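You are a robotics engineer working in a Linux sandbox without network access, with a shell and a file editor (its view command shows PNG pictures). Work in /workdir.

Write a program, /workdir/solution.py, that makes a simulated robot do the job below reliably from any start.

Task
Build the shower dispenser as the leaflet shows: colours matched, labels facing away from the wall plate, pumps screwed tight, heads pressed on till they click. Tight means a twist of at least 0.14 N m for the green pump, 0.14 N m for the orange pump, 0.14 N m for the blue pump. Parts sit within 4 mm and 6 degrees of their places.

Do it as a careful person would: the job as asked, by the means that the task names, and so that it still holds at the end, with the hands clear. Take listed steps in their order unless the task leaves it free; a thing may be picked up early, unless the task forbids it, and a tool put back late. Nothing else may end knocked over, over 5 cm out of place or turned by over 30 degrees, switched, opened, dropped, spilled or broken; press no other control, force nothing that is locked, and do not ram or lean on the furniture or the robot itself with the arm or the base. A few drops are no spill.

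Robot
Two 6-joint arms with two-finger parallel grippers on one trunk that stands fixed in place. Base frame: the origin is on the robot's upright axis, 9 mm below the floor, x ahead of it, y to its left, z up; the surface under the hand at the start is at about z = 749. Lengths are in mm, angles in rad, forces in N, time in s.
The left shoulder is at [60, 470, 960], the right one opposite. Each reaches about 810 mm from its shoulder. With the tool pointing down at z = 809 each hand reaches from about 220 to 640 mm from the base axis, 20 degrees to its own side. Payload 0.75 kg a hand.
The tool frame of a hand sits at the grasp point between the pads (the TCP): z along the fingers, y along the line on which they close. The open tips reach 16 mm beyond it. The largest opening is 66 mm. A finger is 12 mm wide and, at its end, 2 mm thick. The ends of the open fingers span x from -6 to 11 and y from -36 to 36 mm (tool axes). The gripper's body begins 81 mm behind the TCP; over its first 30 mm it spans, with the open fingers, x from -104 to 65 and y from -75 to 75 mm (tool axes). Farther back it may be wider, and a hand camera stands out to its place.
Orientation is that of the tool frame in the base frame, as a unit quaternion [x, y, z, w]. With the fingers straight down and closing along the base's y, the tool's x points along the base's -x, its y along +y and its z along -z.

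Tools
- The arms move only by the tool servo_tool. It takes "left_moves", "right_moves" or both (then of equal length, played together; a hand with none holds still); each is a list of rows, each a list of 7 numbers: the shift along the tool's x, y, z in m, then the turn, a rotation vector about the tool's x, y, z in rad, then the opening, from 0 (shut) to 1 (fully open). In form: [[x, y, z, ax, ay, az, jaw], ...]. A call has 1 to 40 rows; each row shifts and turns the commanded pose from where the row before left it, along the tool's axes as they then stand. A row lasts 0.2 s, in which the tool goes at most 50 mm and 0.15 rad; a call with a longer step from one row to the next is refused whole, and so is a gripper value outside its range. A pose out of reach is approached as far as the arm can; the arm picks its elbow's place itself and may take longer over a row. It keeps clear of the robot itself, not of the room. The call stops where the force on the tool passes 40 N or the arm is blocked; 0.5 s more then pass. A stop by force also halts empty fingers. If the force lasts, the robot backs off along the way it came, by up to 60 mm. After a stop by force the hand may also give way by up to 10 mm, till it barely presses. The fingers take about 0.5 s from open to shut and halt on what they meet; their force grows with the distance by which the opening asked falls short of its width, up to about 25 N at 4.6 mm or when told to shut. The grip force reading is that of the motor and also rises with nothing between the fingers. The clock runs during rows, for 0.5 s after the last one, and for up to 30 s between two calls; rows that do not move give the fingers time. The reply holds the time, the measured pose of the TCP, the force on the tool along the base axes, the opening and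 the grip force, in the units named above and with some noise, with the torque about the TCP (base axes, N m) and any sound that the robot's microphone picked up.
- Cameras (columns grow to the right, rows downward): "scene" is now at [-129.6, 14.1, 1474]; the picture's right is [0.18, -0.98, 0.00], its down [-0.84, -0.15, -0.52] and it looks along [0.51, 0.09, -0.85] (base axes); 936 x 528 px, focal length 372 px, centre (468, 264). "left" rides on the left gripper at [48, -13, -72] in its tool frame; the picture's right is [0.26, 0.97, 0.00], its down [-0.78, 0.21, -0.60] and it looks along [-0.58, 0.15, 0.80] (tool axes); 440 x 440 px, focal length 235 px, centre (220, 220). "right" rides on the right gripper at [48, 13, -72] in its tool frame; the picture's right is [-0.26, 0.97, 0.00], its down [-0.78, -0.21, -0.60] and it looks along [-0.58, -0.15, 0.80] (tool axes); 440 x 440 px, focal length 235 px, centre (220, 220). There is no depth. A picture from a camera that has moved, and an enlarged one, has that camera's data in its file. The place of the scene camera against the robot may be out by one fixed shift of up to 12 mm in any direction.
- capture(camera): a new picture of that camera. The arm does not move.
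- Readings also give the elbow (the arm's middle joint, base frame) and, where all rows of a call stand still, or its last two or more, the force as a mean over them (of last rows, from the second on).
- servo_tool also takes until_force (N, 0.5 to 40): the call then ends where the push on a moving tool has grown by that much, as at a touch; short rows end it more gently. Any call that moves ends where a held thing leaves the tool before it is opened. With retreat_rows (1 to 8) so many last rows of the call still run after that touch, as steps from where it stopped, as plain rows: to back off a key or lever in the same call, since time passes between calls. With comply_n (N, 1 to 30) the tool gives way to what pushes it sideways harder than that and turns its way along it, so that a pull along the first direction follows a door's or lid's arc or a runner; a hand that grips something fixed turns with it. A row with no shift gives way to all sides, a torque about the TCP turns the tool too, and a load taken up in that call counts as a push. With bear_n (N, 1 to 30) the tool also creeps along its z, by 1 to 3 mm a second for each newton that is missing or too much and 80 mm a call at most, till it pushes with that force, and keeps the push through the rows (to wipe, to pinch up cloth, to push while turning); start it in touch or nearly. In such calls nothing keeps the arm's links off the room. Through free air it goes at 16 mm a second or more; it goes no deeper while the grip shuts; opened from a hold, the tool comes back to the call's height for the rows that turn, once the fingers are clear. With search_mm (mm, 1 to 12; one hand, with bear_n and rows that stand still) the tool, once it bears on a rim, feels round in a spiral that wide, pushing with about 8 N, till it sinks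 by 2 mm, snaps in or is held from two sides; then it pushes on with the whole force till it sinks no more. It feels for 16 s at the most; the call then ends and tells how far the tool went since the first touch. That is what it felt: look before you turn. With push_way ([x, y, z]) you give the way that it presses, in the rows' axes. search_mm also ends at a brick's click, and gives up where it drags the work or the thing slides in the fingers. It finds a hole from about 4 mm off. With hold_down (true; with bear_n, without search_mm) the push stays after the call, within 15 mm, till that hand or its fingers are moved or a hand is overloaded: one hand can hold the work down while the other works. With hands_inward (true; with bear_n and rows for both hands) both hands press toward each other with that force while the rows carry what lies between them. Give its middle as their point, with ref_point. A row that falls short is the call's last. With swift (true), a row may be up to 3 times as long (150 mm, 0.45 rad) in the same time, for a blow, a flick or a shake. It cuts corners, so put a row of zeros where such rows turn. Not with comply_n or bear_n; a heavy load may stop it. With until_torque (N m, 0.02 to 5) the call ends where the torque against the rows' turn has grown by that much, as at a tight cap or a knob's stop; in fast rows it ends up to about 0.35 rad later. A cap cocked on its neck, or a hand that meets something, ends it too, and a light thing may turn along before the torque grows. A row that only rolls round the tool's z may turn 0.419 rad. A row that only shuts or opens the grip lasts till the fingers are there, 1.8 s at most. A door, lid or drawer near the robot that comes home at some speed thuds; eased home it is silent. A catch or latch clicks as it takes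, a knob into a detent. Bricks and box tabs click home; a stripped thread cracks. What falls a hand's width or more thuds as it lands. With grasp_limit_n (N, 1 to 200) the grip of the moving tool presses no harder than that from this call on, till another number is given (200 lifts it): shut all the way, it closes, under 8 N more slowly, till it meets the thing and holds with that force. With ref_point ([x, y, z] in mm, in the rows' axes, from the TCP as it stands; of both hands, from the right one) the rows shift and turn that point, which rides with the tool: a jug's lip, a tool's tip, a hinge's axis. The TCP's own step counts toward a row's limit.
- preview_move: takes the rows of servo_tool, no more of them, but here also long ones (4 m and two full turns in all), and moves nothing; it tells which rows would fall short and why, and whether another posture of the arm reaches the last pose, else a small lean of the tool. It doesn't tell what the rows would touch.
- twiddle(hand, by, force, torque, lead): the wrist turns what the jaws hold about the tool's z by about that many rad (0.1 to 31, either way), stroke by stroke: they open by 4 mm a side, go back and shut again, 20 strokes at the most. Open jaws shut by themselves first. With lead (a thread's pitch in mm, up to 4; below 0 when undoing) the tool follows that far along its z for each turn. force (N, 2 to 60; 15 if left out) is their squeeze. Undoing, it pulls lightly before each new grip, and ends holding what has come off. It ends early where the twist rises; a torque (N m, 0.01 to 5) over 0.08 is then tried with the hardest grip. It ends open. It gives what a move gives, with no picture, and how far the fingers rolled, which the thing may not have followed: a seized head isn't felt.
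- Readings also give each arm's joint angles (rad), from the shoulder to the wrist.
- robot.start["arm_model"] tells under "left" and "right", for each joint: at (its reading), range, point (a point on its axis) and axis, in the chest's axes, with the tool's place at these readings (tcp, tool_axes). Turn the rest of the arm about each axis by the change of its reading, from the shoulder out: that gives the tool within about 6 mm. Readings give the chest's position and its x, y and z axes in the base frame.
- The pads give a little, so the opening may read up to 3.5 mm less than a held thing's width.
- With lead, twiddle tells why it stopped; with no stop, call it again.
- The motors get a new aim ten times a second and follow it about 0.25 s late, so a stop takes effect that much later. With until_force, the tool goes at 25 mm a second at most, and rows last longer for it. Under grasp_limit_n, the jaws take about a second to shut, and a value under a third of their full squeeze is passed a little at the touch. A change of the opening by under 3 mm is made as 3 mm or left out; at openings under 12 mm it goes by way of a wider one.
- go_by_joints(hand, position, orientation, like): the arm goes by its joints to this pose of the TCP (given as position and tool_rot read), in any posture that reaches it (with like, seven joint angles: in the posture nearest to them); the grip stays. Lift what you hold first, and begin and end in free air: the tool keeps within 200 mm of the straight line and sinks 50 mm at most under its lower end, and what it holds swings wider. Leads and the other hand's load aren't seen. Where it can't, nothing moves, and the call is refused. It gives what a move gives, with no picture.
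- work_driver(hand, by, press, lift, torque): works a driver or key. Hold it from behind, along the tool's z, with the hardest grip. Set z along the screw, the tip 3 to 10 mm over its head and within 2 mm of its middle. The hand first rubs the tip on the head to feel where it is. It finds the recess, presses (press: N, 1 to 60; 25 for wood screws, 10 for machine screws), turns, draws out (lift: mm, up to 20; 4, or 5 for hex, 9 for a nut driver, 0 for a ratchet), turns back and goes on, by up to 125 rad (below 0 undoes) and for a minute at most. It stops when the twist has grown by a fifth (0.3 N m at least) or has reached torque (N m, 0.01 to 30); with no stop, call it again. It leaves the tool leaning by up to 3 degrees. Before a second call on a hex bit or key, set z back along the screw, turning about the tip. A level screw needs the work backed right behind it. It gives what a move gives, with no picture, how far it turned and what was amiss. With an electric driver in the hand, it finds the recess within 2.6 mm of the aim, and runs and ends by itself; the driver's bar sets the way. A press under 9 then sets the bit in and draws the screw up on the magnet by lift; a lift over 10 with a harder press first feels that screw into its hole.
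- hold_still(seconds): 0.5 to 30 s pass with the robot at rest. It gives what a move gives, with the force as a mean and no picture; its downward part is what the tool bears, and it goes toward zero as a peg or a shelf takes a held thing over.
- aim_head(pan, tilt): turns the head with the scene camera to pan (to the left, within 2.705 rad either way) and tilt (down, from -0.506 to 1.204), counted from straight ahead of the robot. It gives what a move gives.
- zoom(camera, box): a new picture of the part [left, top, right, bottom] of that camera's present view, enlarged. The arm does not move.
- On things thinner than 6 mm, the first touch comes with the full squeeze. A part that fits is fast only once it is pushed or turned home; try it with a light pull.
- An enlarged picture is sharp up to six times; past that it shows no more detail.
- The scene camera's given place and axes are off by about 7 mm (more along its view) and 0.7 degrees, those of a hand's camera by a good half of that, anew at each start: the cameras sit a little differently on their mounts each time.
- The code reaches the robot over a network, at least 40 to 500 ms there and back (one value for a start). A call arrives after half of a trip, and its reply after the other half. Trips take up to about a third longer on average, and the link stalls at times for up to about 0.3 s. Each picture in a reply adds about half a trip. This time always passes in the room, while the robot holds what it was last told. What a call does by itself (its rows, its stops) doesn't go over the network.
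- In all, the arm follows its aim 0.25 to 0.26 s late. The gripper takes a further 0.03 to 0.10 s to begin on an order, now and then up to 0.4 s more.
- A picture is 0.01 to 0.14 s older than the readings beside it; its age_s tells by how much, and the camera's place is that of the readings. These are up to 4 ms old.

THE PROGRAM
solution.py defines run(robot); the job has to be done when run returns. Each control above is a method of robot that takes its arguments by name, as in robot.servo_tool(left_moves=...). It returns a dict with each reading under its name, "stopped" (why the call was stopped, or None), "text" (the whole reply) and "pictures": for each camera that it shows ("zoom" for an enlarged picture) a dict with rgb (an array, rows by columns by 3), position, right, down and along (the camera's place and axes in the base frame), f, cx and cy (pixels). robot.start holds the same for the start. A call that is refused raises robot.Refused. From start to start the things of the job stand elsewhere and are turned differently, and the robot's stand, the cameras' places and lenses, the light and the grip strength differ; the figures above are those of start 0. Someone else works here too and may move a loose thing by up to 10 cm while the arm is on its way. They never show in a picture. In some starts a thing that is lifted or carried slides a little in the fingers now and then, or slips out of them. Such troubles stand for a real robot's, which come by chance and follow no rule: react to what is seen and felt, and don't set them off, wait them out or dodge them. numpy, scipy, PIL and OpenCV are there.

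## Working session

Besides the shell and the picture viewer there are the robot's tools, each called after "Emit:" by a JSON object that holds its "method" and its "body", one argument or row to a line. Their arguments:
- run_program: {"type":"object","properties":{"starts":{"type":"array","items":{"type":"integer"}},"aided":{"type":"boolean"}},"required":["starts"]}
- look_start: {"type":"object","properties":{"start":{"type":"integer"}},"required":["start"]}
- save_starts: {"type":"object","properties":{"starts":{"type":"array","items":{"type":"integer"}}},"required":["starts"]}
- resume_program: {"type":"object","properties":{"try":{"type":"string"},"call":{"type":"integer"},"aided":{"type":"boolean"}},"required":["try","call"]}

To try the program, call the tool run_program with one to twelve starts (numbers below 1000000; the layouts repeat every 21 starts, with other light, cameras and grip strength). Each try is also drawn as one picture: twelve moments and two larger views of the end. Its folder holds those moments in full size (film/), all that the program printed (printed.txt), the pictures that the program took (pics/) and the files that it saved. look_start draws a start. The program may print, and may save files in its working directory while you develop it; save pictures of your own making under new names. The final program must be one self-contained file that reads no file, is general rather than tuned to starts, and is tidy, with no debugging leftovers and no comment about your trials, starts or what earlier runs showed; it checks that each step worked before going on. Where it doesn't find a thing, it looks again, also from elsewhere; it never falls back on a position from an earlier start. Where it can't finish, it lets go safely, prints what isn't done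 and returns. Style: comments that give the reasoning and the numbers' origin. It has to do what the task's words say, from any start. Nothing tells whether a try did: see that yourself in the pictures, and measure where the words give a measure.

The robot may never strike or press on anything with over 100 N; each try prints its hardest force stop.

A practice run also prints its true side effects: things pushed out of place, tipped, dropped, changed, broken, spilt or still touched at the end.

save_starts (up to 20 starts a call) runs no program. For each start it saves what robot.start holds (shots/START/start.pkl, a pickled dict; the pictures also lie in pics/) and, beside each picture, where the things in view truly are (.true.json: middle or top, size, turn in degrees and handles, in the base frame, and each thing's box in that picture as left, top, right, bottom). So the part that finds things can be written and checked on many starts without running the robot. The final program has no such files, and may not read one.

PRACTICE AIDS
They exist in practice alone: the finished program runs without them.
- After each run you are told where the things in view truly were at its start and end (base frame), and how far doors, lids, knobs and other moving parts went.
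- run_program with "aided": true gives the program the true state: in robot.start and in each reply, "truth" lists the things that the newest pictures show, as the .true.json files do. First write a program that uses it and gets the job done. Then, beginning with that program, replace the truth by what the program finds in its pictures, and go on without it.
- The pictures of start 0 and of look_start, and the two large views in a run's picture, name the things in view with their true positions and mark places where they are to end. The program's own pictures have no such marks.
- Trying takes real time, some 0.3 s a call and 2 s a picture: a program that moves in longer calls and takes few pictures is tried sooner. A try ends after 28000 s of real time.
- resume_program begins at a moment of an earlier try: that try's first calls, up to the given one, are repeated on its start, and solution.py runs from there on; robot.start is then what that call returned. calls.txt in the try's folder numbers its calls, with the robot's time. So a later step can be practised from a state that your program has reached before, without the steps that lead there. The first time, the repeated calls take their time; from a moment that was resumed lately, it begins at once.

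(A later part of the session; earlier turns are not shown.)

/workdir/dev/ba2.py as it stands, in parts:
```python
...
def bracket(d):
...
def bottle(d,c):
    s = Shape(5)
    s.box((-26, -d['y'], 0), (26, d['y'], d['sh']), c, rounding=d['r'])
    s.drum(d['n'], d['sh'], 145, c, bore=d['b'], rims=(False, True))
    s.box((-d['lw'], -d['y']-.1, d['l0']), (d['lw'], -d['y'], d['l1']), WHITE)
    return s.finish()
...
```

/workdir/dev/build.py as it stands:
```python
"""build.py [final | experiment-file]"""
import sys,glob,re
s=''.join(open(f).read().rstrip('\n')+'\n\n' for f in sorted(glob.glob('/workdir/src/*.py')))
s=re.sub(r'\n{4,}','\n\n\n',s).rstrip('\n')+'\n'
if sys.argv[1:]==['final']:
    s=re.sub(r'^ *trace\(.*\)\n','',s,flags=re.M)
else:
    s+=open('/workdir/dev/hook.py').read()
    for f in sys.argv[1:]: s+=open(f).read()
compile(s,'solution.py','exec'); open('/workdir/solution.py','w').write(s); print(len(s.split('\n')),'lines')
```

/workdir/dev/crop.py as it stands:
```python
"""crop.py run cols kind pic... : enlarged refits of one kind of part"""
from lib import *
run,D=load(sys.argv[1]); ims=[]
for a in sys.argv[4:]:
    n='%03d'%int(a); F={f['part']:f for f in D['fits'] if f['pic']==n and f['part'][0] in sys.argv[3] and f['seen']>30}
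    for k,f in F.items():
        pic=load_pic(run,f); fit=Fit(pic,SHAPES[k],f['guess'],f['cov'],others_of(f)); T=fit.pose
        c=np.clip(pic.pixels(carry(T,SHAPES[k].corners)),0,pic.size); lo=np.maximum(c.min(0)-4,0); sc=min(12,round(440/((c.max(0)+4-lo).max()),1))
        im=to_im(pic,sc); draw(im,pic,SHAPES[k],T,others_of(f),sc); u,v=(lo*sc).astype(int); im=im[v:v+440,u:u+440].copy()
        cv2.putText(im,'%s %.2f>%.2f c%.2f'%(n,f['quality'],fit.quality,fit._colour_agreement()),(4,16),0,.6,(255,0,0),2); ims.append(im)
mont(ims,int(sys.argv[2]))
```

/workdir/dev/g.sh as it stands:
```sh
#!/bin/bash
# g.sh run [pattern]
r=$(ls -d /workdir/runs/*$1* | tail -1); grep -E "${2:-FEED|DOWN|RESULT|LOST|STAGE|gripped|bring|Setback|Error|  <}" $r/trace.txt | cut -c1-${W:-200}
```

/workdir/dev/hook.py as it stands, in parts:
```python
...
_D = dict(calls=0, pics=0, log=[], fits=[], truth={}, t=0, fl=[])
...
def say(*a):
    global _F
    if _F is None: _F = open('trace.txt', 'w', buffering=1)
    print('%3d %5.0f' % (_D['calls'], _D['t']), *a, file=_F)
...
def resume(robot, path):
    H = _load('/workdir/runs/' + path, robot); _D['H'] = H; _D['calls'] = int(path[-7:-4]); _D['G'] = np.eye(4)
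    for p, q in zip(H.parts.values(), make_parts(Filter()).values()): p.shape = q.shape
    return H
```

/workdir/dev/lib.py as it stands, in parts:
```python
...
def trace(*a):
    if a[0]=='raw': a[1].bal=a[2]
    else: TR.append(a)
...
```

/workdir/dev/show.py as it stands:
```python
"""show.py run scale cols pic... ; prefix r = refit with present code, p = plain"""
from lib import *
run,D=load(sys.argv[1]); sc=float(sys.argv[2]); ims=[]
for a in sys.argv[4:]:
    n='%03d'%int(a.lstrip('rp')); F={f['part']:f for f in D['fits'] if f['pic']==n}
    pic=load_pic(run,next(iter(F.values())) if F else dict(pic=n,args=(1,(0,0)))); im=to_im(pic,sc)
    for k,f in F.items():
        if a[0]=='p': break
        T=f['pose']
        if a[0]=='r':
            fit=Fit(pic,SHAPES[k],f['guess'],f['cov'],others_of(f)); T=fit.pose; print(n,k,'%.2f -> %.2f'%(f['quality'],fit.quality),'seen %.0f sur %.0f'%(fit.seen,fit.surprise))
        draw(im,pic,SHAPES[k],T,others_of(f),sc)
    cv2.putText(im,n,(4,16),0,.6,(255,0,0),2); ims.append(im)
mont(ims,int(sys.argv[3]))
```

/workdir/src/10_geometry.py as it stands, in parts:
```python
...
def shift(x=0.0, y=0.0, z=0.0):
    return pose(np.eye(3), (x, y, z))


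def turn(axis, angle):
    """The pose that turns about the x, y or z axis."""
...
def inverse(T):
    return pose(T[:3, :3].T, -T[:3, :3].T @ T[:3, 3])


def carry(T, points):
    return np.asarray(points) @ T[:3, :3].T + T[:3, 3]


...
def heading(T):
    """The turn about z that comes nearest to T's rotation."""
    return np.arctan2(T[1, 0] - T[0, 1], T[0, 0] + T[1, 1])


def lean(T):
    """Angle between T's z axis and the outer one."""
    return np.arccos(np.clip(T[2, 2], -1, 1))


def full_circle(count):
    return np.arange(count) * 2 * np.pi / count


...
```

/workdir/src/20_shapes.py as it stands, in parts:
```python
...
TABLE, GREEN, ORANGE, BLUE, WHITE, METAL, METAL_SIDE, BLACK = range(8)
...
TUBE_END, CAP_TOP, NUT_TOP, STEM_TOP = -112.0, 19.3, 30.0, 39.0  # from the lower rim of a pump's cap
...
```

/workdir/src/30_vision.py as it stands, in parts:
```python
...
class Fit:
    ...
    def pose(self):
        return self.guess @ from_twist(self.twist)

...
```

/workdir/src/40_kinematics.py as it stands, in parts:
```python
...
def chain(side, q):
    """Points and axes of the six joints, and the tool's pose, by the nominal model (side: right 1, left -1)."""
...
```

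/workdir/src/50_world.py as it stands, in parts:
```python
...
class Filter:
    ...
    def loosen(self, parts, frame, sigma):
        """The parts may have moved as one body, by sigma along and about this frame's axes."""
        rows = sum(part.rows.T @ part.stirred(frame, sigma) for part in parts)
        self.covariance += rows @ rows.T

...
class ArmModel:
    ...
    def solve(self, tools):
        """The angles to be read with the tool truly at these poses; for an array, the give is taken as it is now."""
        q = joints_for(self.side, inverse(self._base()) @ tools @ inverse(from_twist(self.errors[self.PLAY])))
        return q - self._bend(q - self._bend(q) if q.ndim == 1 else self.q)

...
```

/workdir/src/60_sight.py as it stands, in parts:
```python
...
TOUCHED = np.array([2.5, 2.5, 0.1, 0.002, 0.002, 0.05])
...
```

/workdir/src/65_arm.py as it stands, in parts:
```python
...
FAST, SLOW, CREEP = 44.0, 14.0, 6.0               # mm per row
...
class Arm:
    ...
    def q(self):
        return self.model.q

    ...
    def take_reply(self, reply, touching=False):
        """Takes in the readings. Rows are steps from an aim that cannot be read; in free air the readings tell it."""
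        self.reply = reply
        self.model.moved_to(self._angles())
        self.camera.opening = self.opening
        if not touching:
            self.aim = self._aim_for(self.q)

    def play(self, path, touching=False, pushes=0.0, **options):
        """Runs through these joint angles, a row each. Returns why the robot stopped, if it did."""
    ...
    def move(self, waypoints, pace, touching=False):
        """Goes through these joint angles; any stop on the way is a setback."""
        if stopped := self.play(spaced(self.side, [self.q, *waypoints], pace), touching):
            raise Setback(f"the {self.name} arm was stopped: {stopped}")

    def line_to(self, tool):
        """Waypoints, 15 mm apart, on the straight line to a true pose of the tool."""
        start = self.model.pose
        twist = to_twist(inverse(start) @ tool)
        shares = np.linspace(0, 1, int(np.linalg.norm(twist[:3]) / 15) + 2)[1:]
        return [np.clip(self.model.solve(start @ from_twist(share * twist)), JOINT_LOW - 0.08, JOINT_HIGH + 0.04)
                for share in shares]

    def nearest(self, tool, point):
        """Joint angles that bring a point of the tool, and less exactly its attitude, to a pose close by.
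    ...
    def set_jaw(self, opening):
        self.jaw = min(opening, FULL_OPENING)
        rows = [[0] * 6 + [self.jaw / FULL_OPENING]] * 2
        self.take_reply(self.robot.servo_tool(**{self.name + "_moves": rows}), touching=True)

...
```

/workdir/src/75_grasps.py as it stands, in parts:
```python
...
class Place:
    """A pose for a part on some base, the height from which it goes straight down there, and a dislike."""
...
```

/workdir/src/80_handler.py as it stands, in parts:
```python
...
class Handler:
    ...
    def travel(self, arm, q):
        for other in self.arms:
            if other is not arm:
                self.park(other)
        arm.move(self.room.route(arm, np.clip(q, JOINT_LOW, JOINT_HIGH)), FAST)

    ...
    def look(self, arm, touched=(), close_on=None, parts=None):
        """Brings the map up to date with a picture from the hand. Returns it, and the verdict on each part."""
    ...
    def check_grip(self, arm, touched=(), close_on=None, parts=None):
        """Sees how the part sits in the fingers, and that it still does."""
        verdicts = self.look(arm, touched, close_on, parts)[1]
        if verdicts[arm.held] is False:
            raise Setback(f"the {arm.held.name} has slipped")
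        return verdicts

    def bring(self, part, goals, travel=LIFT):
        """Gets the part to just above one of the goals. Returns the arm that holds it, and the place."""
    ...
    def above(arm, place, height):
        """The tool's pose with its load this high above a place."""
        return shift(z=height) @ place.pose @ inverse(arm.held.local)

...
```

```bash
cd /workdir && sed -n '/STAGE blue collar above/,/STAGE blue collar cpu/p;/STAGE orange pump above/,/STAGE orange pump cpu/p' runs/025_start0/trace.txt | cut -c1-170; cd dev;  python3 show.py 025_start0 1.1 3 348 369 376 395 398 402
```

```text
293   514 STAGE blue collar above cpu 2
294   516     mv l   [344.  71. 930.] miss [ 3.1 -2.2  2.8] [  0   4 -15  -8   3   6] F [ 1 -1  4] op 35.5
295   516   look l obo:0.67 br:0.66 pl:0.74 opu:0.65 oco:0.78 bco:0.64 bco:0.64 bhe:0.86 bbo:0.64 bbo:0.65 in hand [-2.2 -0.3  0.1 -0.2  0.5 -0.2]
296   516   look l pl:0.82 opu:0.71 bco:0.63 bco:0.63 in hand [-2.2 -0.2  0.3 -0.2  0.4 -0.2]
297   519     mv l   [341.  74. 919.] miss [-0.2  1.4 -1.6] [ 0  1  3 -5  1  2] F [ 2 -3  5] op 35.5
298   521     mv l   [339.  73. 918.] miss [-1.5  0.2 -1.2] [0 1 2 6 1 0] F [ 2 -3  4] op 35.5
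299   522     mv l   [341.  74. 917.] miss [-0.2  0.8 -1.7] [ 0  1  4 -2 -3  2] F [ 2 -4  4] op 35.5
300   523     mv l   [341.  73. 917.] miss [-0.2 -0.3 -0.7] [ 0  1  1  1 -3  0] F [ 2 -2  3] op 35.5
301   525     mv l T [343.  71. 917.] miss [ 1.9 -1.6  7.9] [ -2 -13  -6   1  -1  -2] F [ 1 -3 11] op 35.5
302   525   look l bco:0.73 in hand [-2.1 -0.4  0.3 -0.3 -0.2 -0.1]
302   525   FEED blue collar [ 1.9 -1.9 -0.2] 0.6
303   527     mv l   [341.  73. 930.] miss [0.2 0.3 3. ] [-3 -9  5  5 -6 -4] F [ 2 -2 -7] op 35.5
304   527   look l obo:0.71 br:0.71 pl:0.71 opu:0.66 oco:0.79 bco:0.69 bhe:0.82 bbo:0.57 bbo:0.55 in hand [-2.  -0.4  0.3 -0.5 -0.4 -0.1]
305   527   look l pl:0.79 opu:0.65 bco:0.64 bco:0.64 bbo:0.59 bbo:0.43 in hand [-2.  -0.4  0.3 -0.5 -0.5 -0.1]
306   530     mv l   [341.  72. 921.] miss [-0.2 -0.7  0.9] [ 1  2 -6  1  7  0] F [-7 12  0] op 35.5
307   532     mv l T [344.  70. 917.] miss [ 2.7 -3.3  7.8] [  1  -6 -16  -5   4  -3] F [ 3 -4 16] op 35.5
308   532   look l bco:0.69 in hand [-1.5 -0.4  0.2 -0.4 -2.5 -0.1]
308   532   FEED blue collar [ 3.1 -3.3 -0.2] 0.7
309   534     mv l   [342.  72. 924.] miss [ 1.6 -1.7 -3. ] [-1 10 -5  0 -6 -5] F [ 10 -13  -2] op 35.4
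310   534   look l obo:0.79 br:0.72 pl:0.81 opu:0.66 oco:0.82 bco:0.66 bco:0.66 bhe:0.86 bbo:0.53 bbo:0.54 in hand [-1.2 -0.5  0.2 -0.5 -3.3 -0.1]
311   534   look l pl:0.80 opu:0.68 bco:0.70 bbo:0.63 bbo:0.60 in hand [-1.3 -0.4  0.4 -0.6 -3.5 -0. ]
312   538     mv l   [339.  75. 921.] miss [-2.1  1.5  0.9] [ 3 -8  8 -4  1  1] F [  9 -14  -2] op 35.4
313   539     mv l   [339.  74. 922.] miss [-1.  -0.1  0.9] [ 1 -4  4  4 -4  1] F [ 10 -14  -1] op 35.4
314   540     mv l   [340.  75. 921.] miss [-0.1  0.9 -0. ] [ 1 -1  1 -5  3  3] F [ 5 -8 -2] op 35.4
315   542     mv l   [340.  75. 921.] miss [-0.7  0.5 -0.1] [1 0 0 0 4 2] F [ 4 -5 -3] op 35.4
316   543     mv l T [342.  72. 917.] miss [ 1.1 -1.8  8.1] [ -1 -14  -3   4  -2  -7] F [-6 11 10] op 35.4
317   543   look l bco:0.65 bco:0.65 in hand [-1.2 -0.5  0.4 -0.6 -3.7  0. ]
317   543   FEED blue collar [ 0.8 -2.1 -0.1] 1.1
318   545     mv l   [341.  71. 926.] miss [ 0.5 -2.5 -1. ] [  1   4  -2   4 -10  -4] F [ 1 -2 -7] op 35.4
319   545   look l obo:0.81 br:0.74 pl:0.78 opu:0.69 oco:0.83 bco:0.66 bco:0.66 bhe:0.86 bbo:0.44 bbo:0.44 in hand [-1.2 -0.4  0.4 -0.6 -3.7 -0. ]
320   545   look l pl:0.77 opu:0.73 bco:0.64 bco:0.64 bbo:0.62 bbo:0.60 in hand [-1.3 -0.4  0.6 -0.6 -3.5  0. ]
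321   549     mv l   [342.  72. 923.] miss [ 0.4 -1.1  2.8] [ 3 -1 -8 -5  6  2] F [-4  4  2] op 35.4
322   550     mv l   [342.  74. 920.] miss [ 0.3  1.1 -0.7] [-1  1  0 -1  4 -1] F [-6  8 -1] op 35.4
323   552     mv l   [341.  73. 920.] miss [-0.5 -0.6  0.1] [ 0  0  0  6 -1 -4] F [-6  9 -1] op 35.4
324   553     mv l   [343.  72. 920.] miss [ 1.5 -0.9  0.4] [-1  0 -1 -1 -7  3] F [-3  4  2] op 35.4
325   555     mv l T [340.  75. 908.] miss [-1.4  1.4 -1. ] [ 0  2 -1  2 11 -1] F [ 2 -2  6] op 35.4
326   555   look l bco:0.76 in hand [-1.3 -0.4  0.4 -0.5 -3.7  0. ]
326   555   FEED blue collar [-1.5  1.5 -8.5] 0.6
327   557     mv l T [340.  76. 896.] miss [-1.9  2.4 -0.3] [-2 -5  8  7  4  0] F [ 2 -2  5] op 35.4
327   557   DOWN [-2.1  2.  -0.3]
329   561     mv l   [331.  82. 966.] miss [-0.6  1.2 -2.5] [ 0  2  5 -1  1  4] F [ 1 -2 -7] op 48.4
330   561   look l gbo:0.72 obo:0.77 br:0.72 pl:0.66 opu:0.74 oco:0.83 bhe:0.80 bbo:0.63 bbo:0.64 bco:0.81
330   561   RESULT blue collar [-0.1 -0.3 -4.4  1.   1.6  0.9]
330   561 STAGE blue collar cpu 7
388   682 STAGE orange pump above cpu 16
389   683     mv l   [ 360.  143. 1025.] miss [ 0.2 -0.3 -2. ] [-1  4  0  1 -1  5] F [ 0 -2  5] op 32.9
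390   683   look l br:0.72 pl:0.78 gpu:0.64 opu:0.65 opu:0.64 oco:0.82 bco:0.83 bhe:0.77 in hand [ 0.4 -0.2 -0.9  0.1 -0.   0.3]
391   686     mv l   [ 360.  143. 1020.] miss [ 0.4 -0.5 -0.4] [ 0  4 -4 -1  2 -3] F [ 1 -2  5] op 32.9
392   687     mv l T [ 360.  143. 1011.] miss [ 0.5 -0.5  1.4] [ 0  1 -6 -2  3 -6] F [ 0 -3  5] op 32.9
393   687   look l opu:0.63 opu:0.63 in hand [ 0.4 -0.2 -1.   0.1 -0.   0.3]
393   687   FEED orange pump [ 0.6 -0.2 -7.1] 0.4
394   690     mv l   [359. 147. 938.] miss [0.5 2.6 1.6] [-2 -7  8 -4  1 -2] F [ 1 -2  5] op 32.9
395   690   look l bbo:0.71 br:0.65 pl:0.77 gpu:0.85 opu:0.62 opu:0.60 gco:0.78 oco:0.77 bco:0.73 in hand [ 0.4 -0.2 -0.9  0.1  0.   0.3]
396   693     mv l   [358. 145. 928.] miss [-0.2  0.6 -1. ] [-2  0  1  6 -1 -2] F [-1  2  4] op 32.9
397   695     mv l T [359. 143. 920.] miss [ 0.3 -1.3  1.4] [ 1 -2 -3 -1 -2 -1] F [ 1 -3  6] op 32.9
398   695   look l opu:0.62 opu:0.60 in hand [ 0.4 -0.3 -0.9  0.1 -0.   0.4]
398   695   FEED orange pump [ 0.4 -1.3 -6.9] 0.3
399   698     mv l T [360. 143. 904.] miss [ 1.3 -1.2  4.2] [  3  -4  -2 -14   3  -3] F [-1 -3  8] op 32.9
399   698   DOWN [ 1.8 -1.4  4.5]
401   701     mv l   [338. 120. 969.] miss [ 0.5 -0.  -0.8] [ 1  1  4 -6 -4  5] F [ 1 -2 -7] op 45.9
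402   701   look l bbo:0.65 br:0.64 pl:0.80 gpu:0.83 gco:0.80 oco:0.83 bco:0.82 bhe:0.78 opu:0.78
402   701   RESULT orange pump [ 0.  -2.2  3.8  4.2 -0.7 -0.6]
402   701 STAGE orange pump cpu 18
```

View /workdir/pics/m.png

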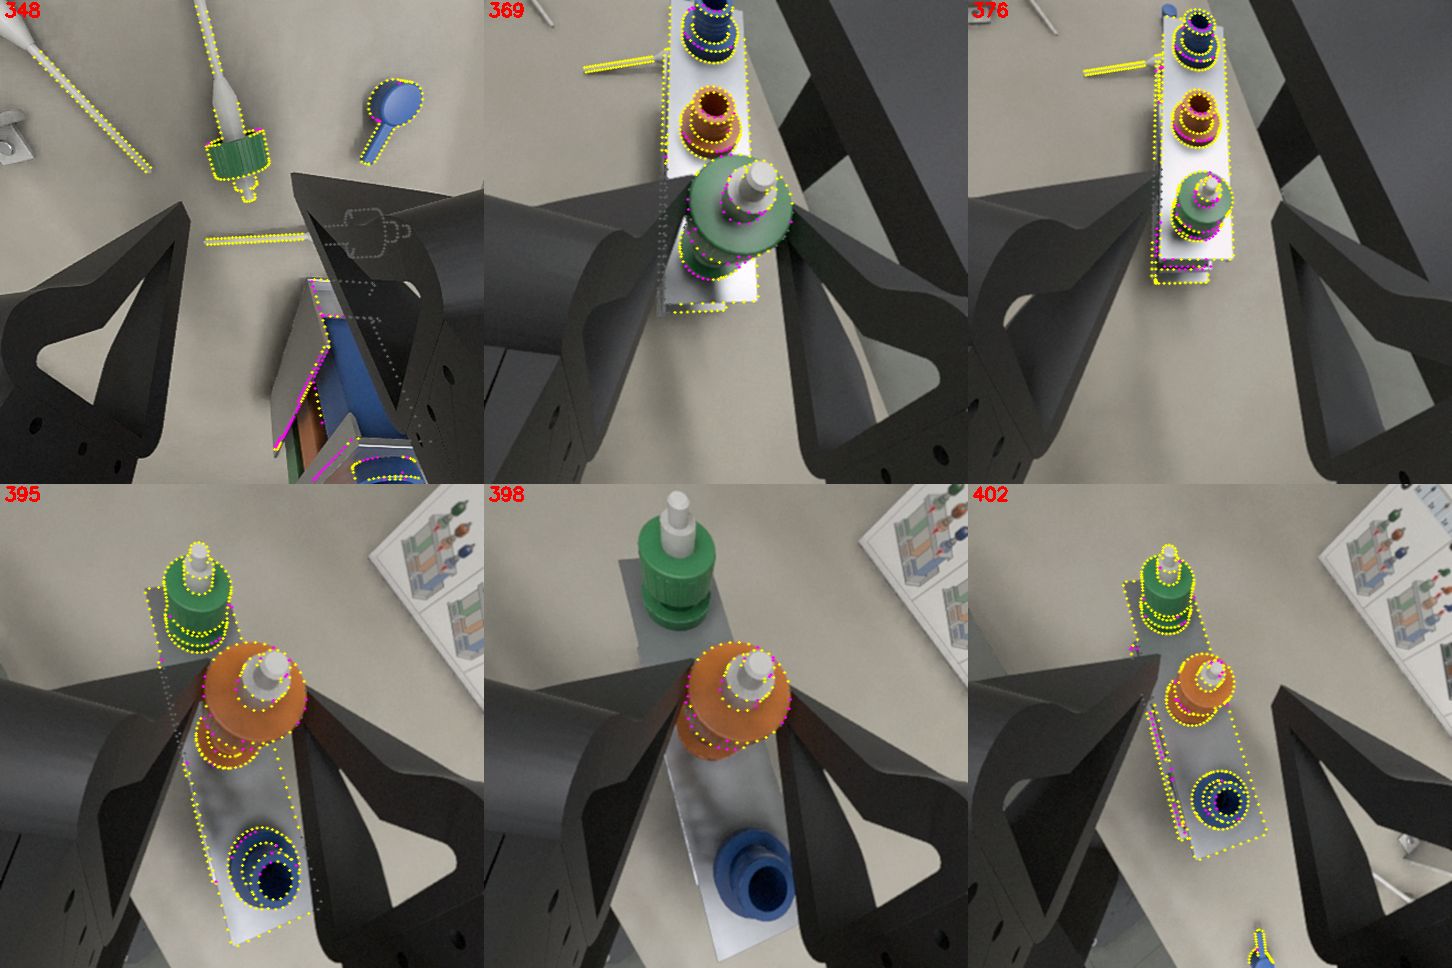

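```bash
cd /workdir && cat > dev/e9.py <<'E'
def tr(*k): t=_D['truth'].get(k); return t and (t['centre'],t['yaw'],t['tilt'],t['call'])
def experiment(robot):
    self=resume(robot,'025_start0/state_402.pkl'); arm=self.arms[0]
    for colour in (GREEN,ORANGE):
        pump=self.parts['pump',colour]; bottle=self.parts['bottle',colour]
        def top():
            tools=np.array([shift(*carry(pump.pose,(0,0,20.5)))@turn('z',a)@turn('y',np.pi) for a in full_circle(36)])
            return tools[abs(arm.model.solve(tools)[:,5]).argmin()]
        arm.jaw=66; self.travel(arm,arm.model.solve(shift(z=60)@top())); self.look(arm,[pump])
        for by in ((6.28,6.28,31) if colour==GREEN else (31,)):
            arm.jaw=48; arm.move(arm.line_to(shift(z=10)@top()),SLOW)
            for _ in range(3): arm.move([arm.nearest(top(),(0,0,10))],CREEP)
            r=robot.twiddle(hand='left',by=by,lead=3,torque=0.2,force=15); arm.take_reply(r); arm.jaw=arm.opening
            say('TW',arm.opening,arm.q,carry(inverse(bottle.pose),arm.model.pose[:3,3]),r['left_wrist_torque'])
            arm.jaw=50; arm.move(arm.line_to(shift(z=45)@arm.model.pose),SLOW)
            self.kalman.loosen([pump],pump.pivot,[1,1,5,.03,.03,0]); self.look(arm,[pump])
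            say('RES',carry(inverse(bottle.pose),pump.pose[:3,3]),tr('pump',colour),tr('bottle',colour),tr('bracket',METAL)); trace('stage',self,'tw')
E
python3 dev/build.py dev/e9.py
```

```text
1940 lines
```

Emit:
{"method": "resume_program", "body": {
  "try": "025_start0",
  "call": 402,
  "aided": true
}}

```text
start 0: the program ran to its end; ended at 1033 s after 34 calls; force stops 0; side effects: none; picture: runs/026_start0/film.png
truly, at the start (base frame, mm): dispenser bracket middle [467.0, 45.0, 784.0], turned -80.0 degrees; shampoo bottle middle [637.0, 193.0, 822.0], turned 9.0 degrees; green collar middle [504.0, 285.0, 754.0], turned -119.0 degrees; conditioner bottle middle [523.0, 372.0, 822.0], turned 148.0 degrees; orange collar middle [550.0, 521.0, 754.0], turned 156.0 degrees; body wash bottle middle [620.0, 100.0, 822.0], turned -71.0 degrees; blue collar middle [622.0, 287.0, 754.0], turned -38.0 degrees; neck plate middle [323.0, 163.0, 757.0], turned -93.0 degrees; green pump middle [266.0, -256.0, 761.0], turned -169.0 degrees; green pump head middle [370.0, -319.0, 758.0], turned -121.0 degrees; orange pump middle [364.0, -23.0, 761.0], turned -8.0 degrees; orange pump head middle [326.0, -242.0, 758.0], turned 128.0 degrees; blue pump middle [478.0, -169.0, 761.0], turned 177.0 degrees; blue pump head middle [306.0, -92.0, 758.0], turned 150.0 degrees
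truly, at the end (base frame, mm): dispenser bracket middle [370.0, 144.0, 784.0], turned -110.0 degrees; shampoo bottle middle [394.0, 216.0, 826.0], turned -110.0 degrees; green collar middle [394.0, 215.0, 877.0], turned -146.0 degrees; conditioner bottle middle [368.0, 144.0, 826.0], turned -110.0 degrees; orange collar middle [368.0, 144.0, 877.0], turned 94.0 degrees; body wash bottle middle [342.0, 74.0, 826.0], turned -110.0 degrees; blue collar middle [342.0, 73.0, 877.0], turned -80.0 degrees; neck plate middle [368.0, 144.0, 864.0], turned 70.0 degrees; green pump middle [394.0, 216.0, 849.0], turned 101.0 degrees; green pump head middle [370.0, -319.0, 758.0], turned -121.0 degrees; orange pump middle [368.0, 144.0, 855.0], turned -1.0 degrees; orange pump head middle [326.0, -242.0, 758.0], turned 128.0 degrees; blue pump middle [478.0, -169.0, 761.0], turned 177.0 degrees; blue pump head middle [306.0, -92.0, 758.0], turned 150.0 degrees
```

```bash
cd /workdir && W=500 dev/g.sh 026 'RES|TW|LOST|Error|Setb|  <|STAGE'; cd dev; python3 crop.py 025_start0 3 pump 348 395 
```

```text
409   781    < twiddle None ['fingers rolled: 2.67', 'strokes: 5']
409   781 TW 65.5 [ 0.6  0.3  1.7  0.   1.1 -3.1] [ -2.3   4.5 136.9] [-0.35, -0.13, -0.01]
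411   783 RES [  5.2  -0.4 137.3] ([390.0, 216.0, 854.0], -73.0, 0, 411) ([390.0, 216.0, 826.0], -110.0, 0, 411) ([368.0, 145.0, 784.0], -109.0, 0, 411)
411   783 STAGE tw cpu 2
417   878    < twiddle the grip shut on nothing ['fingers rolled: 3.892', 'strokes: 4', 'stopped: the grip shut on nothing']
417   878 TW 33.2 [ 0.7  0.3  1.7  0.   1.1 -3.1] [  8.1   3.4 144.7] [0.14, 0.09, -0.06]
419   880 RES [  5.1   0.2 135.6] ([392.0, 216.0, 852.0], 65.0, 0, 419) ([392.0, 216.0, 826.0], -110.0, 0, 419) ([369.0, 145.0, 784.0], -109.0, 0, 419)
419   880 STAGE tw cpu 3
425   971    < twiddle None ['fingers rolled: 5.794', 'strokes: 5']
425   971 TW 65.8 [ 0.7  0.3  1.7  0.   1.1 -3.1] [ 10.8   5.8 147.6] [-0.24, -0.22, 0.02]
427   973 RES [  5.3   1.4 133.2] ([393.0, 215.0, 849.0], 101.0, 0, 427) ([393.0, 215.0, 826.0], -110.0, 0, 427) ([370.0, 144.0, 784.0], -110.0, 0, 427)
427   973 STAGE tw cpu 4
434  1030    < twiddle the arm has no room for the strokes ['fingers rolled: 3.77', 'strokes: 6', 'stopped: the arm has no room for the strokes']
434  1030 TW 33.3 [ 0.8  0.4  1.6  0.   1.2 -2.6] [  5.9   0.9 161.3] [-0.43, -0.21, 0.04]
436  1032 RES [  4.3  -0.1 137.5] ([368.0, 144.0, 855.0], -1.0, 0, 436) ([368.0, 144.0, 826.0], -110.0, 0, 436) ([370.0, 144.0, 784.0], -110.0, 0, 436)
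436  1032 STAGE tw cpu 5
```

View /workdir/pics/m.png

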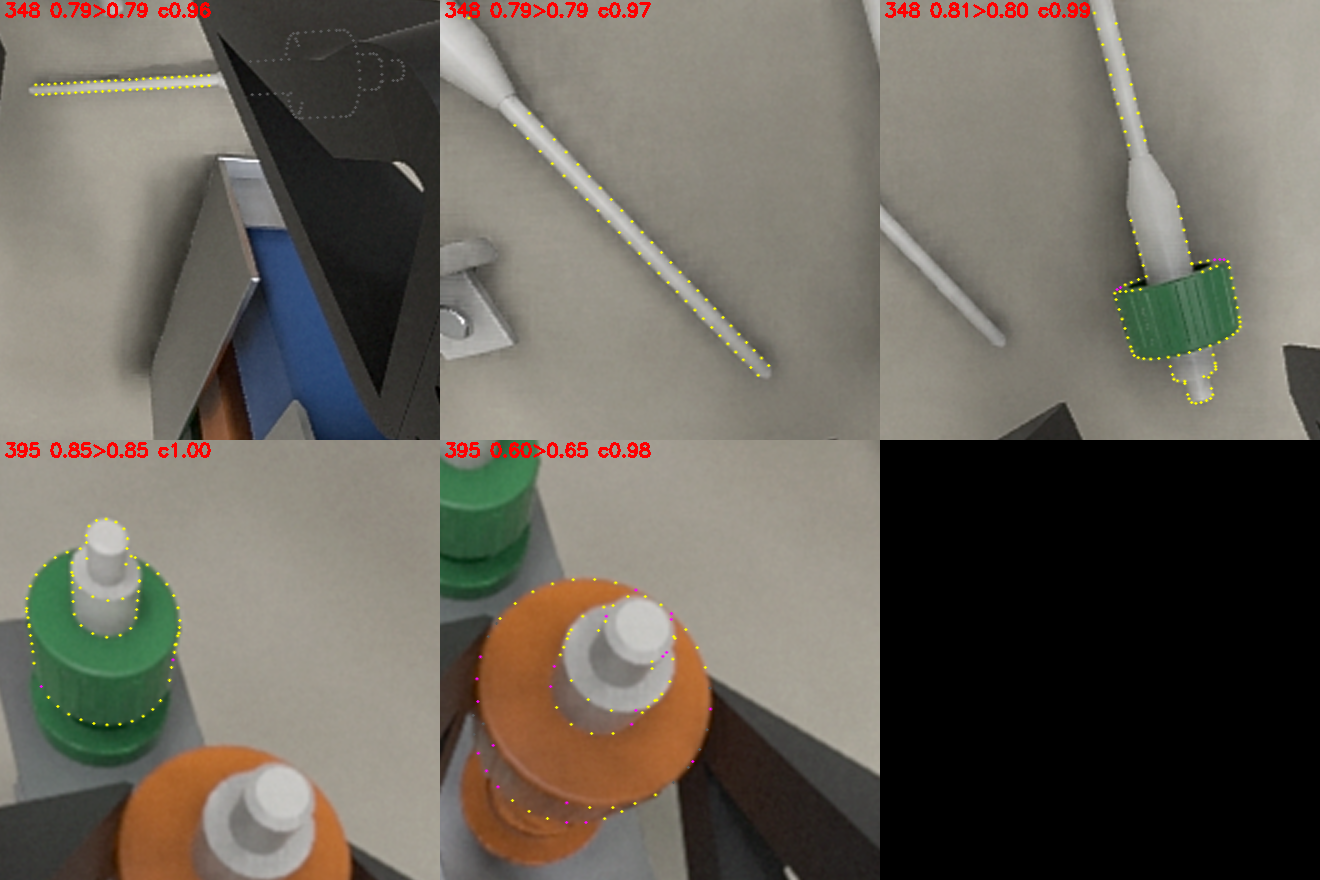

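```bash
cd /workdir && cat > dev/e9.py <<'E'
def tr(*k): t=_D['truth'].get(k); return t and (t['centre'],t['yaw'],t['tilt'],t['call'])
def experiment(robot):
    self=resume(robot,'025_start0/state_402.pkl'); arm=self.arms[0]; bracket=self.parts['bracket',METAL]
    group=[p for p in self.parts.values() if p.kind in('bracket','plate','bottle','collar') or (p.kind=='pump' and p.material!=BLUE)]
    tq=lambda:np.array(arm.reply['left_wrist_torque'])@chain(-1,arm.q)[2][:3,2]
    def roll(a,step,**k):
        n=int(a/step+.99); T=arm.model.pose; q1=arm.nearest(shift(z=-3*a/6.28)@T,(0,0,10)) if a>1 else arm.q.copy(); q1[5]=arm.q[5]+arm.side*a
        return arm.play(np.linspace(arm.q,q1,n+1)[1:],touching=True,**k)
    for colour in (GREEN,):
        pump=self.parts['pump',colour]; bottle=self.parts['bottle',colour]
        def top():
            tools=np.array([shift(*carry(pump.pose,(0,0,20.5)))@turn('z',a)@turn('y',np.pi) for a in full_circle(72)])
            return tools[abs(arm.model.solve(tools)[:,5]+arm.side*2.85).argmin()]
        arm.jaw=66; self.travel(arm,arm.model.solve(shift(z=50)@top())); self.look(arm,[pump])
        for stroke in range(5):
            arm.jaw=48; arm.move(arm.line_to(shift(z=6)@top()),SLOW)
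            for _ in range(2): arm.move([arm.nearest(top(),(0,0,10))],CREEP)
            arm.set_jaw(0); say('TW grip',arm.opening,tq()); done=False
            if stroke<2: roll(5.7,.145,until_torque=.1); say('TW',arm.q[5],tq())
            else:
                while arm.q[5]>-2 and not done:
                    s=roll(.6,.05,until_torque=.08); say('TW %.3f %.3f'%(arm.q[5],tq()),s); done=bool(s)
                if done:
                    for i in range(40):
                        r=robot.servo_tool(left_moves=[[0,0,0,0,0,.02,0]]); arm.take_reply(r,True); say('TW %.3f %.3f'%(arm.q[5],tq()))
                        if i%8==7: robot.capture(camera='left'); say('RES',tr('pump',colour),tr('bottle',colour),tr('bracket',METAL))
            arm.set_jaw(48); arm.take_reply(arm.reply); arm.move(arm.line_to(shift(z=35)@arm.model.pose),SLOW)
            self.kalman.loosen(group,bracket.pivot,TOUCHED); self.kalman.loosen([pump],pump.pivot,[1,1,3,.03,.03,0]); self.look(arm,[pump])
            say('RES',carry(inverse(bottle.pose),pump.pose[:3,3]),tr('pump',colour),tr('bottle',colour),tr('bracket',METAL)); trace('stage',self,'tw')
            if done: break
            arm.move([arm.model.solve(shift(z=35)@top())],FAST)
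E
python3 dev/build.py dev/e9.py
```

```text
1954 lines
```

Emit:
{"method": "resume_program", "body": {
  "try": "025_start0",
  "call": 402,
  "aided": true
}}

```text
start 0: the program ran to its end; ended at 906 s after 95 calls; force stops 0; side effects: none; picture: runs/027_start0/film.png
truly, at the start (base frame, mm): dispenser bracket middle [467.0, 45.0, 784.0], turned -80.0 degrees; shampoo bottle middle [637.0, 193.0, 822.0], turned 9.0 degrees; green collar middle [504.0, 285.0, 754.0], turned -119.0 degrees; conditioner bottle middle [523.0, 372.0, 822.0], turned 148.0 degrees; orange collar middle [550.0, 521.0, 754.0], turned 156.0 degrees; body wash bottle middle [620.0, 100.0, 822.0], turned -71.0 degrees; blue collar middle [622.0, 287.0, 754.0], turned -38.0 degrees; neck plate middle [323.0, 163.0, 757.0], turned -93.0 degrees; green pump middle [266.0, -256.0, 761.0], turned -169.0 degrees; green pump head middle [370.0, -319.0, 758.0], turned -121.0 degrees; orange pump middle [364.0, -23.0, 761.0], turned -8.0 degrees; orange pump head middle [326.0, -242.0, 758.0], turned 128.0 degrees; blue pump middle [478.0, -169.0, 761.0], turned 177.0 degrees; blue pump head middle [306.0, -92.0, 758.0], turned 150.0 degrees
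truly, at the end (base frame, mm): dispenser bracket middle [338.0, 174.0, 784.0], turned -141.0 degrees; shampoo bottle middle [395.0, 223.0, 826.0], turned -143.0 degrees; green collar middle [395.0, 223.0, 877.0], turned 178.0 degrees; conditioner bottle middle [337.0, 175.0, 826.0], turned -141.0 degrees; orange collar middle [337.0, 176.0, 877.0], turned 63.0 degrees; body wash bottle middle [279.0, 128.0, 826.0], turned -141.0 degrees; blue collar middle [278.0, 128.0, 877.0], turned -111.0 degrees; neck plate middle [337.0, 176.0, 864.0], turned 39.0 degrees; green pump middle [395.0, 223.0, 846.0], turned 43.0 degrees; green pump head middle [370.0, -319.0, 758.0], turned -121.0 degrees; orange pump middle [337.0, 177.0, 861.0], turned 175.0 degrees; orange pump head middle [326.0, -242.0, 758.0], turned 128.0 degrees; blue pump middle [478.0, -169.0, 761.0], turned 177.0 degrees; blue pump head middle [306.0, -92.0, 758.0], turned 150.0 degrees; dispenser leaflet middle [803.0, 48.0, 882.0], turned -92.0 degrees
```

```bash
cd /workdir && W=200 dev/g.sh 027 'RES|TW|LOST|Error|Setb|  <|STAGE'
```

```text
408   718 TW grip 32.8 -0.03328742178313195
409   730 TW -2.882 -0.0015942789869507685
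412   734 RES [ -0.1   0.3 136. ] ([393.0, 221.0, 852.0], 111.0, 0, 412) ([393.0, 221.0, 826.0], -111.0, 0, 412) ([370.0, 149.0, 784.0], -109.0, 0, 412)
412   734 STAGE tw cpu 2
418   752 TW grip 32.8 0.05661454692619081
419   764 TW -2.885 -0.024661938244475712
422   768 RES [ -0.1   0.1 133.2] ([395.0, 220.0, 850.0], 148.0, 0, 422) ([395.0, 220.0, 826.0], -112.0, 0, 422) ([371.0, 149.0, 784.0], -110.0, 0, 422)
422   768 STAGE tw cpu 2
428   786 TW grip 32.8 -0.04413478498622841
429   791 TW 2.232 -0.089 None
430   794 TW 1.639 -0.052 None
431   799 TW 1.047 -0.102 None
432   802 TW 0.461 -0.096 None
433   806 TW -0.122 -0.093 None
434   809 TW -0.703 -0.086 None
435   812 TW -1.286 -0.104 None
436   816 TW -1.868 -0.085 None
437   819 TW -2.452 -0.111 None
440   822 RES [ -0.2  -0.3 130.1] ([395.0, 221.0, 847.0], -154.0, 0, 440) ([395.0, 221.0, 826.0], -111.0, 0, 440) ([371.0, 149.0, 784.0], -110.0, 0, 440)
440   822 STAGE tw cpu 3
445   838 TW grip 32.5 -0.002653039284896219
446   842 TW 2.208 -0.031 None
447   846 TW 1.609 0.012 None
448   850 TW 1.007 -0.002 None
449   854    < servo_tool stopped in row 7 (left hand): the torque grew by the amount asked; the commanded pose is now the measured one ['stopped in row 7 (left hand): the torque grew by the amount as
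449   854 TW 0.721 0.025 stopped in row 7 (left hand): the torque grew by the amount asked; the commanded pose is now the measured one
450   855 TW 0.719 -0.168
451   856 TW 0.710 -0.235
452   857 TW 0.691 -0.215
453   858 TW 0.674 -0.208
454   860 TW 0.660 -0.240
455   861 TW 0.635 -0.237
456   862 TW 0.620 -0.253
457   863 TW 0.597 -0.268
458   863 RES ([395.0, 221.0, 846.0], 79.0, 0, 458) ([395.0, 221.0, 826.0], -112.0, 0, 458) ([371.0, 149.0, 784.0], -110.0, 0, 458)
459   865 TW 0.576 -0.296
460   866 TW 0.564 -0.283
461   867 TW 0.539 -0.248
462   868 TW 0.517 -0.244
463   869 TW 0.503 -0.227
464   870 TW 0.469 -0.158
465   871 TW 0.466 -0.314
466   873 TW 0.440 -0.261
467   873 RES ([394.0, 222.0, 846.0], 70.0, 0, 467) ([394.0, 222.0, 826.0], -116.0, 0, 467) ([366.0, 152.0, 784.0], -113.0, 0, 467)
468   874 TW 0.428 -0.481
469   875 TW 0.396 -0.261
470   876 TW 0.391 -0.423
471   878 TW 0.354 -0.289
472   879 TW 0.330 -0.216
473   880 TW 0.326 -0.385
474   881 TW 0.304 -0.334
475   882 TW 0.274 -0.217
476   882 RES ([395.0, 222.0, 846.0], 61.0, 0, 476) ([395.0, 222.0, 826.0], -125.0, 0, 476) ([356.0, 158.0, 784.0], -123.0, 0, 476)
477   884 TW 0.258 -0.293
478   885 TW 0.239 -0.304
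479   886 TW 0.223 -0.315
480   887 TW 0.192 -0.264
481   888 TW 0.176 -0.323
482   890 TW 0.150 -0.283
483   891 TW 0.133 -0.313
484   892 TW 0.127 -0.416
485   892 RES ([395.0, 223.0, 846.0], 53.0, 0, 485) ([395.0, 223.0, 826.0], -133.0, 0, 485) ([348.0, 164.0, 784.0], -131.0, 0, 485)
486   893 TW 0.093 -0.234
487   894 TW 0.070 -0.245
488   896 TW 0.066 -0.357
489   897 TW 0.030 -0.245
490   898 TW 0.019 -0.357
491   899 TW -0.003 -0.372
492   900 TW -0.030 -0.247
493   901 TW -0.051 -0.280
494   901 RES ([395.0, 223.0, 846.0], 43.0, 0, 494) ([395.0, 223.0, 826.0], -143.0, 0, 494) ([338.0, 174.0, 784.0], -141.0, 0, 494)
497   905   look l obo:0.00 br:0.02 br:0.00 pl:0.15 pl:0.18!27 opu:0.00 opu:0.24!19 gco:0.75 oco:0.01 oco:0.26!17 gpu:0.71 LOST ['br', 'pl', 'opu', 'oco']
497   905 RES [  0.3  -0.9 129.6] ([395.0, 223.0, 846.0], 43.0, 0, 497) ([395.0, 223.0, 826.0], -143.0, 0, 497) ([338.0, 174.0, 784.0], -141.0, 0, 497)
497   905 STAGE tw cpu 4
```

```bash
cd /workdir && cat > dev/e10.py <<'E'
def tr(*k): t=_D['truth'].get(k); return t and (t['centre'],t['yaw'])
def experiment(robot):
    self=resume(robot,'027_start0/state_440.pkl'); arm=self.arms[0]; bracket=self.parts['bracket',METAL]
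    tq=lambda:np.array(arm.reply['left_wrist_torque'])@chain(-1,arm.q)[2][:3,2]
    colour=GREEN; pump=self.parts['pump',colour]; bottle=self.parts['bottle',colour]
    def top():
        tools=np.array([shift(*carry(pump.pose,(0,0,21.5)))@turn('z',a)@turn('y',np.pi) for a in full_circle(72)])
        return tools[abs(arm.model.solve(tools)[:,5]+arm.side*2.85).argmin()]
    arm.move([arm.model.solve(shift(z=35)@top())],FAST)
    arm.jaw=48; arm.move(arm.line_to(shift(z=6)@top()),SLOW)
    for _ in range(2): arm.move([arm.nearest(top(),(0,0,10))],CREEP)
    arm.set_jaw(0); say('TW grip',arm.opening,tq(),arm.reply['left_ft_force'],arm.reply['left_position'])
    arm.play([arm.q]*3,touching=True,pushes=[3,6,8]); say('TW push',tq(),arm.reply['left_ft_force'],arm.reply['left_position'])
    def roll(a,n=1):
        r=robot.servo_tool(left_moves=[[0,0,0,0,0,a/n,0]]*n+[[0]*7]*3); arm.take_reply(r,True); robot.capture(camera='left'); p,b=tr('pump',colour),tr('bottle',colour)
        say('TW %.3f %.3f'%(arm.q[5],tq()),arm.reply['left_ft_force'],arm.reply['left_position'],(p[1]-b[1])%360,b[1],tr('bracket',METAL)[1])
    for i in range(3): roll(.55,5)
    for i in range(30): roll(.05)
    say('TW',_D['truth']['pump',1])
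E
python3 dev/build.py dev/e10.py
```

```text
1942 lines
```

Emit:
{"method": "resume_program", "body": {
  "try": "027_start0",
  "call": 440,
  "aided": true
}}

```text
start 0: the program ran to its end; ended at 918 s after 72 calls; force stops 0; side effects: disp green pump is still touched; picture: runs/028_start0/film.png
truly, at the start (base frame, mm): dispenser bracket middle [467.0, 45.0, 784.0], turned -80.0 degrees; shampoo bottle middle [637.0, 193.0, 822.0], turned 9.0 degrees; green collar middle [504.0, 285.0, 754.0], turned -119.0 degrees; conditioner bottle middle [523.0, 372.0, 822.0], turned 148.0 degrees; orange collar middle [550.0, 521.0, 754.0], turned 156.0 degrees; body wash bottle middle [620.0, 100.0, 822.0], turned -71.0 degrees; blue collar middle [622.0, 287.0, 754.0], turned -38.0 degrees; neck plate middle [323.0, 163.0, 757.0], turned -93.0 degrees; green pump middle [266.0, -256.0, 761.0], turned -169.0 degrees; green pump head middle [370.0, -319.0, 758.0], turned -121.0 degrees; orange pump middle [364.0, -23.0, 761.0], turned -8.0 degrees; orange pump head middle [326.0, -242.0, 758.0], turned 128.0 degrees; blue pump middle [478.0, -169.0, 761.0], turned 177.0 degrees; blue pump head middle [306.0, -92.0, 758.0], turned 150.0 degrees
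truly, at the end (base frame, mm): dispenser bracket middle [370.0, 150.0, 784.0], turned -114.0 degrees; shampoo bottle middle [400.0, 217.0, 826.0], turned -115.0 degrees; green collar middle [401.0, 217.0, 878.0], turned -156.0 degrees; conditioner bottle middle [368.0, 150.0, 826.0], turned -114.0 degrees; orange collar middle [369.0, 149.0, 877.0], turned 89.0 degrees; body wash bottle middle [337.0, 82.0, 826.0], turned -115.0 degrees; blue collar middle [336.0, 81.0, 877.0], turned -86.0 degrees; neck plate middle [369.0, 149.0, 865.0], turned 65.0 degrees; green pump middle [401.0, 217.0, 847.0], turned 70.0 degrees; green pump head middle [370.0, -319.0, 758.0], turned -121.0 degrees; orange pump middle [368.0, 152.0, 861.0], turned -159.0 degrees; orange pump head middle [326.0, -242.0, 758.0], turned 128.0 degrees; blue pump middle [478.0, -169.0, 761.0], turned 177.0 degrees; blue pump head middle [306.0, -92.0, 758.0], turned 150.0 degrees; dispenser leaflet middle [803.0, 48.0, 882.0], turned -92.0 degrees
```

```bash
cd /workdir && W=330 dev/g.sh 028 'RES|TW|LOST|Error|Setb|  <|STAGE'
```

```text
445   838 TW grip 32.5 0.048213418447363175 [3.8, -3.0, 5.5] [392.0, 217.4, 903.0]
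446   839 TW push -0.08393719548924612 [5.2, -4.0, 12.2] [392.3, 217.6, 902.5]
448   842 TW 2.272 -0.008 [-2.4, 2.1, 7.7] [392.7, 217.7, 902.4] 285.0 -111.0 -110.0
450   844 TW 1.726 -0.047 [3.1, -2.2, 8.8] [392.7, 217.7, 902.1] 254.0 -111.0 -110.0
452   848 TW 1.168 0.031 [2.7, -1.9, 10.3] [392.3, 217.6, 901.7] 222.0 -111.0 -110.0
454   850 TW 1.121 -0.060 [4.1, -2.1, 9.2] [392.3, 217.6, 901.7] 219.0 -111.0 -110.0
456   852 TW 1.073 -0.005 [4.8, -2.6, 11.4] [392.3, 217.7, 901.6] 216.0 -111.0 -110.0
458   854 TW 1.023 -0.059 [4.2, -3.6, 9.7] [392.3, 217.7, 901.6] 213.0 -111.0 -110.0
460   857 TW 0.977 -0.091 [4.3, -3.2, 9.4] [392.2, 217.7, 901.6] 211.0 -111.0 -110.0
462   859 TW 0.927 -0.073 [3.5, -3.1, 11.1] [392.2, 217.7, 901.5] 208.0 -111.0 -110.0
464   862 TW 0.883 -0.107 [4.8, -3.4, 12.0] [392.2, 217.7, 901.5] 205.0 -111.0 -110.0
466   864 TW 0.836 -0.136 [4.1, -3.1, 11.5] [392.2, 217.7, 901.5] 203.0 -111.0 -110.0
468   866 TW 0.785 -0.103 [1.0, -0.9, 10.9] [392.2, 217.6, 901.5] 201.0 -112.0 -110.0
470   868 TW 0.738 -0.128 [4.3, -3.8, 11.0] [392.3, 217.5, 901.4] 198.0 -112.0 -110.0
472   871 TW 0.696 -0.215 [2.5, -2.4, 8.9] [392.2, 217.5, 901.4] 196.0 -112.0 -110.0
474   873 TW 0.648 -0.243 [2.1, -2.4, 8.5] [392.2, 217.5, 901.4] 193.0 -112.0 -110.0
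476   876 TW 0.599 -0.263 [1.9, -1.7, 8.0] [392.2, 217.5, 901.4] 190.0 -112.0 -110.0
478   878 TW 0.546 -0.264 [3.4, -2.0, 8.6] [392.2, 217.5, 901.4] 187.0 -112.0 -110.0
480   880 TW 0.515 -0.388 [1.6, -2.5, 9.3] [392.1, 217.6, 901.3] 186.0 -113.0 -110.0
482   882 TW 0.469 -0.448 [4.0, -4.6, 8.0] [391.3, 218.3, 901.4] 186.0 -115.0 -112.0
484   885 TW 0.428 -0.519 [4.9, -5.3, 11.3] [390.9, 218.5, 901.1] 186.0 -115.0 -112.0
486   887 TW 0.372 -0.474 [1.1, -2.0, 10.3] [390.6, 218.5, 901.1] 186.0 -115.0 -112.0
488   889 TW 0.321 -0.493 [-2.5, 0.4, 8.7] [390.2, 218.8, 901.1] 186.0 -115.0 -112.0
490   891 TW 0.243 -0.177 [3.9, -3.3, 13.6] [390.0, 219.3, 900.8] 186.0 -115.0 -113.0
492   894 TW 0.195 -0.201 [-1.2, 0.6, 12.4] [390.1, 219.4, 900.8] 186.0 -115.0 -113.0
494   896 TW 0.145 -0.211 [-1.3, 0.5, 12.1] [390.2, 219.6, 900.8] 186.0 -115.0 -113.0
496   898 TW 0.113 -0.371 [0.4, 0.0, 13.2] [390.2, 219.6, 900.8] 186.0 -115.0 -113.0
498   901 TW 0.065 -0.372 [-0.8, -0.5, 12.3] [390.6, 220.0, 900.9] 186.0 -115.0 -113.0
500   903 TW 0.009 -0.377 [-3.5, 2.9, 11.4] [390.8, 220.3, 900.8] 186.0 -116.0 -113.0
502   905 TW -0.044 -0.132 [1.0, -0.8, 12.6] [391.0, 220.5, 900.8] 186.0 -114.0 -114.0
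504   908 TW -0.093 -0.365 [-1.3, 1.1, 12.9] [390.9, 221.0, 900.6] 186.0 -116.0 -114.0
506   910 TW -0.178 -0.058 [1.1, 1.3, 12.9] [391.7, 222.1, 900.5] 186.0 -115.0 -114.0
508   912 TW -0.202 -0.250 [1.7, 0.6, 12.3] [391.8, 222.3, 900.5] 186.0 -116.0 -114.0
510   914 TW -0.260 -0.079 [-1.3, 2.3, 10.0] [392.2, 222.8, 900.5] 185.0 -115.0 -114.0
512   917 TW -0.298 -0.193 [5.2, -1.9, 14.3] [392.7, 222.8, 900.5] 185.0 -115.0 -114.0
512   917 TW {'name': 'green pump', 'centre': [401.0, 217.0, 847.0], 'size': [34.0, 34.0, 151.0], 'yaw': 70.0, 'tilt': 2, 'foot_top_z': [770.0, 923.0], 'call': 512}
```

```bash
cd /workdir && cat > dev/e11.py <<'E'
def tr(*k): t=_D['truth'].get(k); return t and (t['centre'],t['yaw'],t['tilt'],t['foot_top_z'])
def experiment(robot):
    self=resume(robot,'027_start0/state_440.pkl'); bracket=self.parts['bracket',METAL]
    colour=GREEN; pump=self.parts['pump',colour]; bottle=self.parts['bottle',colour]; part=self.parts['head',colour]
    T=shift(*carry(pump.pose,(0,0,STEM_TOP)))@turn('z',heading(bracket.pose))
    arm,place=self.bring(part,[Place(pump,inverse(pump.pose)@T,10)]); trace('stage',self,'head above')
    off=lambda:np.r_[part.pose[:3,3]-place.pose[:3,3],np.degrees(lean(part.pose))]
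    box=lambda:carry(part.pose,part.shape.corners*1.6)
    self.check_grip(arm,[pump])
    arm.move(arm.line_to(self.above(arm, place, 12)), SLOW)
    self.check_grip(arm,[pump],box()); say('OFF',off())
    pt=part.local[:3,3]; T=self.above(arm,place,3)
    for n in range(4):
        arm.move([arm.nearest(T,pt)],CREEP); miss=carry(arm.model.pose,pt)-carry(T,pt)
        if np.linalg.norm(miss*(1,1,.2))<.7: break
    trace('stage',self,'head near')
    arm.move([arm.nearest(self.above(arm, place, -5),pt)],CREEP,touching=True)
    self.check_grip(arm,parts=[part]); say('RES',off(),arm.reply['left_ft_force'],tr('head',1),tr('pump',1))
    for push in (4,8,12,16,20,24,28):
        arm.play([arm.q]*3,touching=True,pushes=push)
        self.check_grip(arm,parts=[part]); say('RES',push,off(),arm.reply['left_ft_force'],tr('head',1),tr('pump',1))
E
python3 dev/build.py dev/e11.py
```

```text
1944 lines
```

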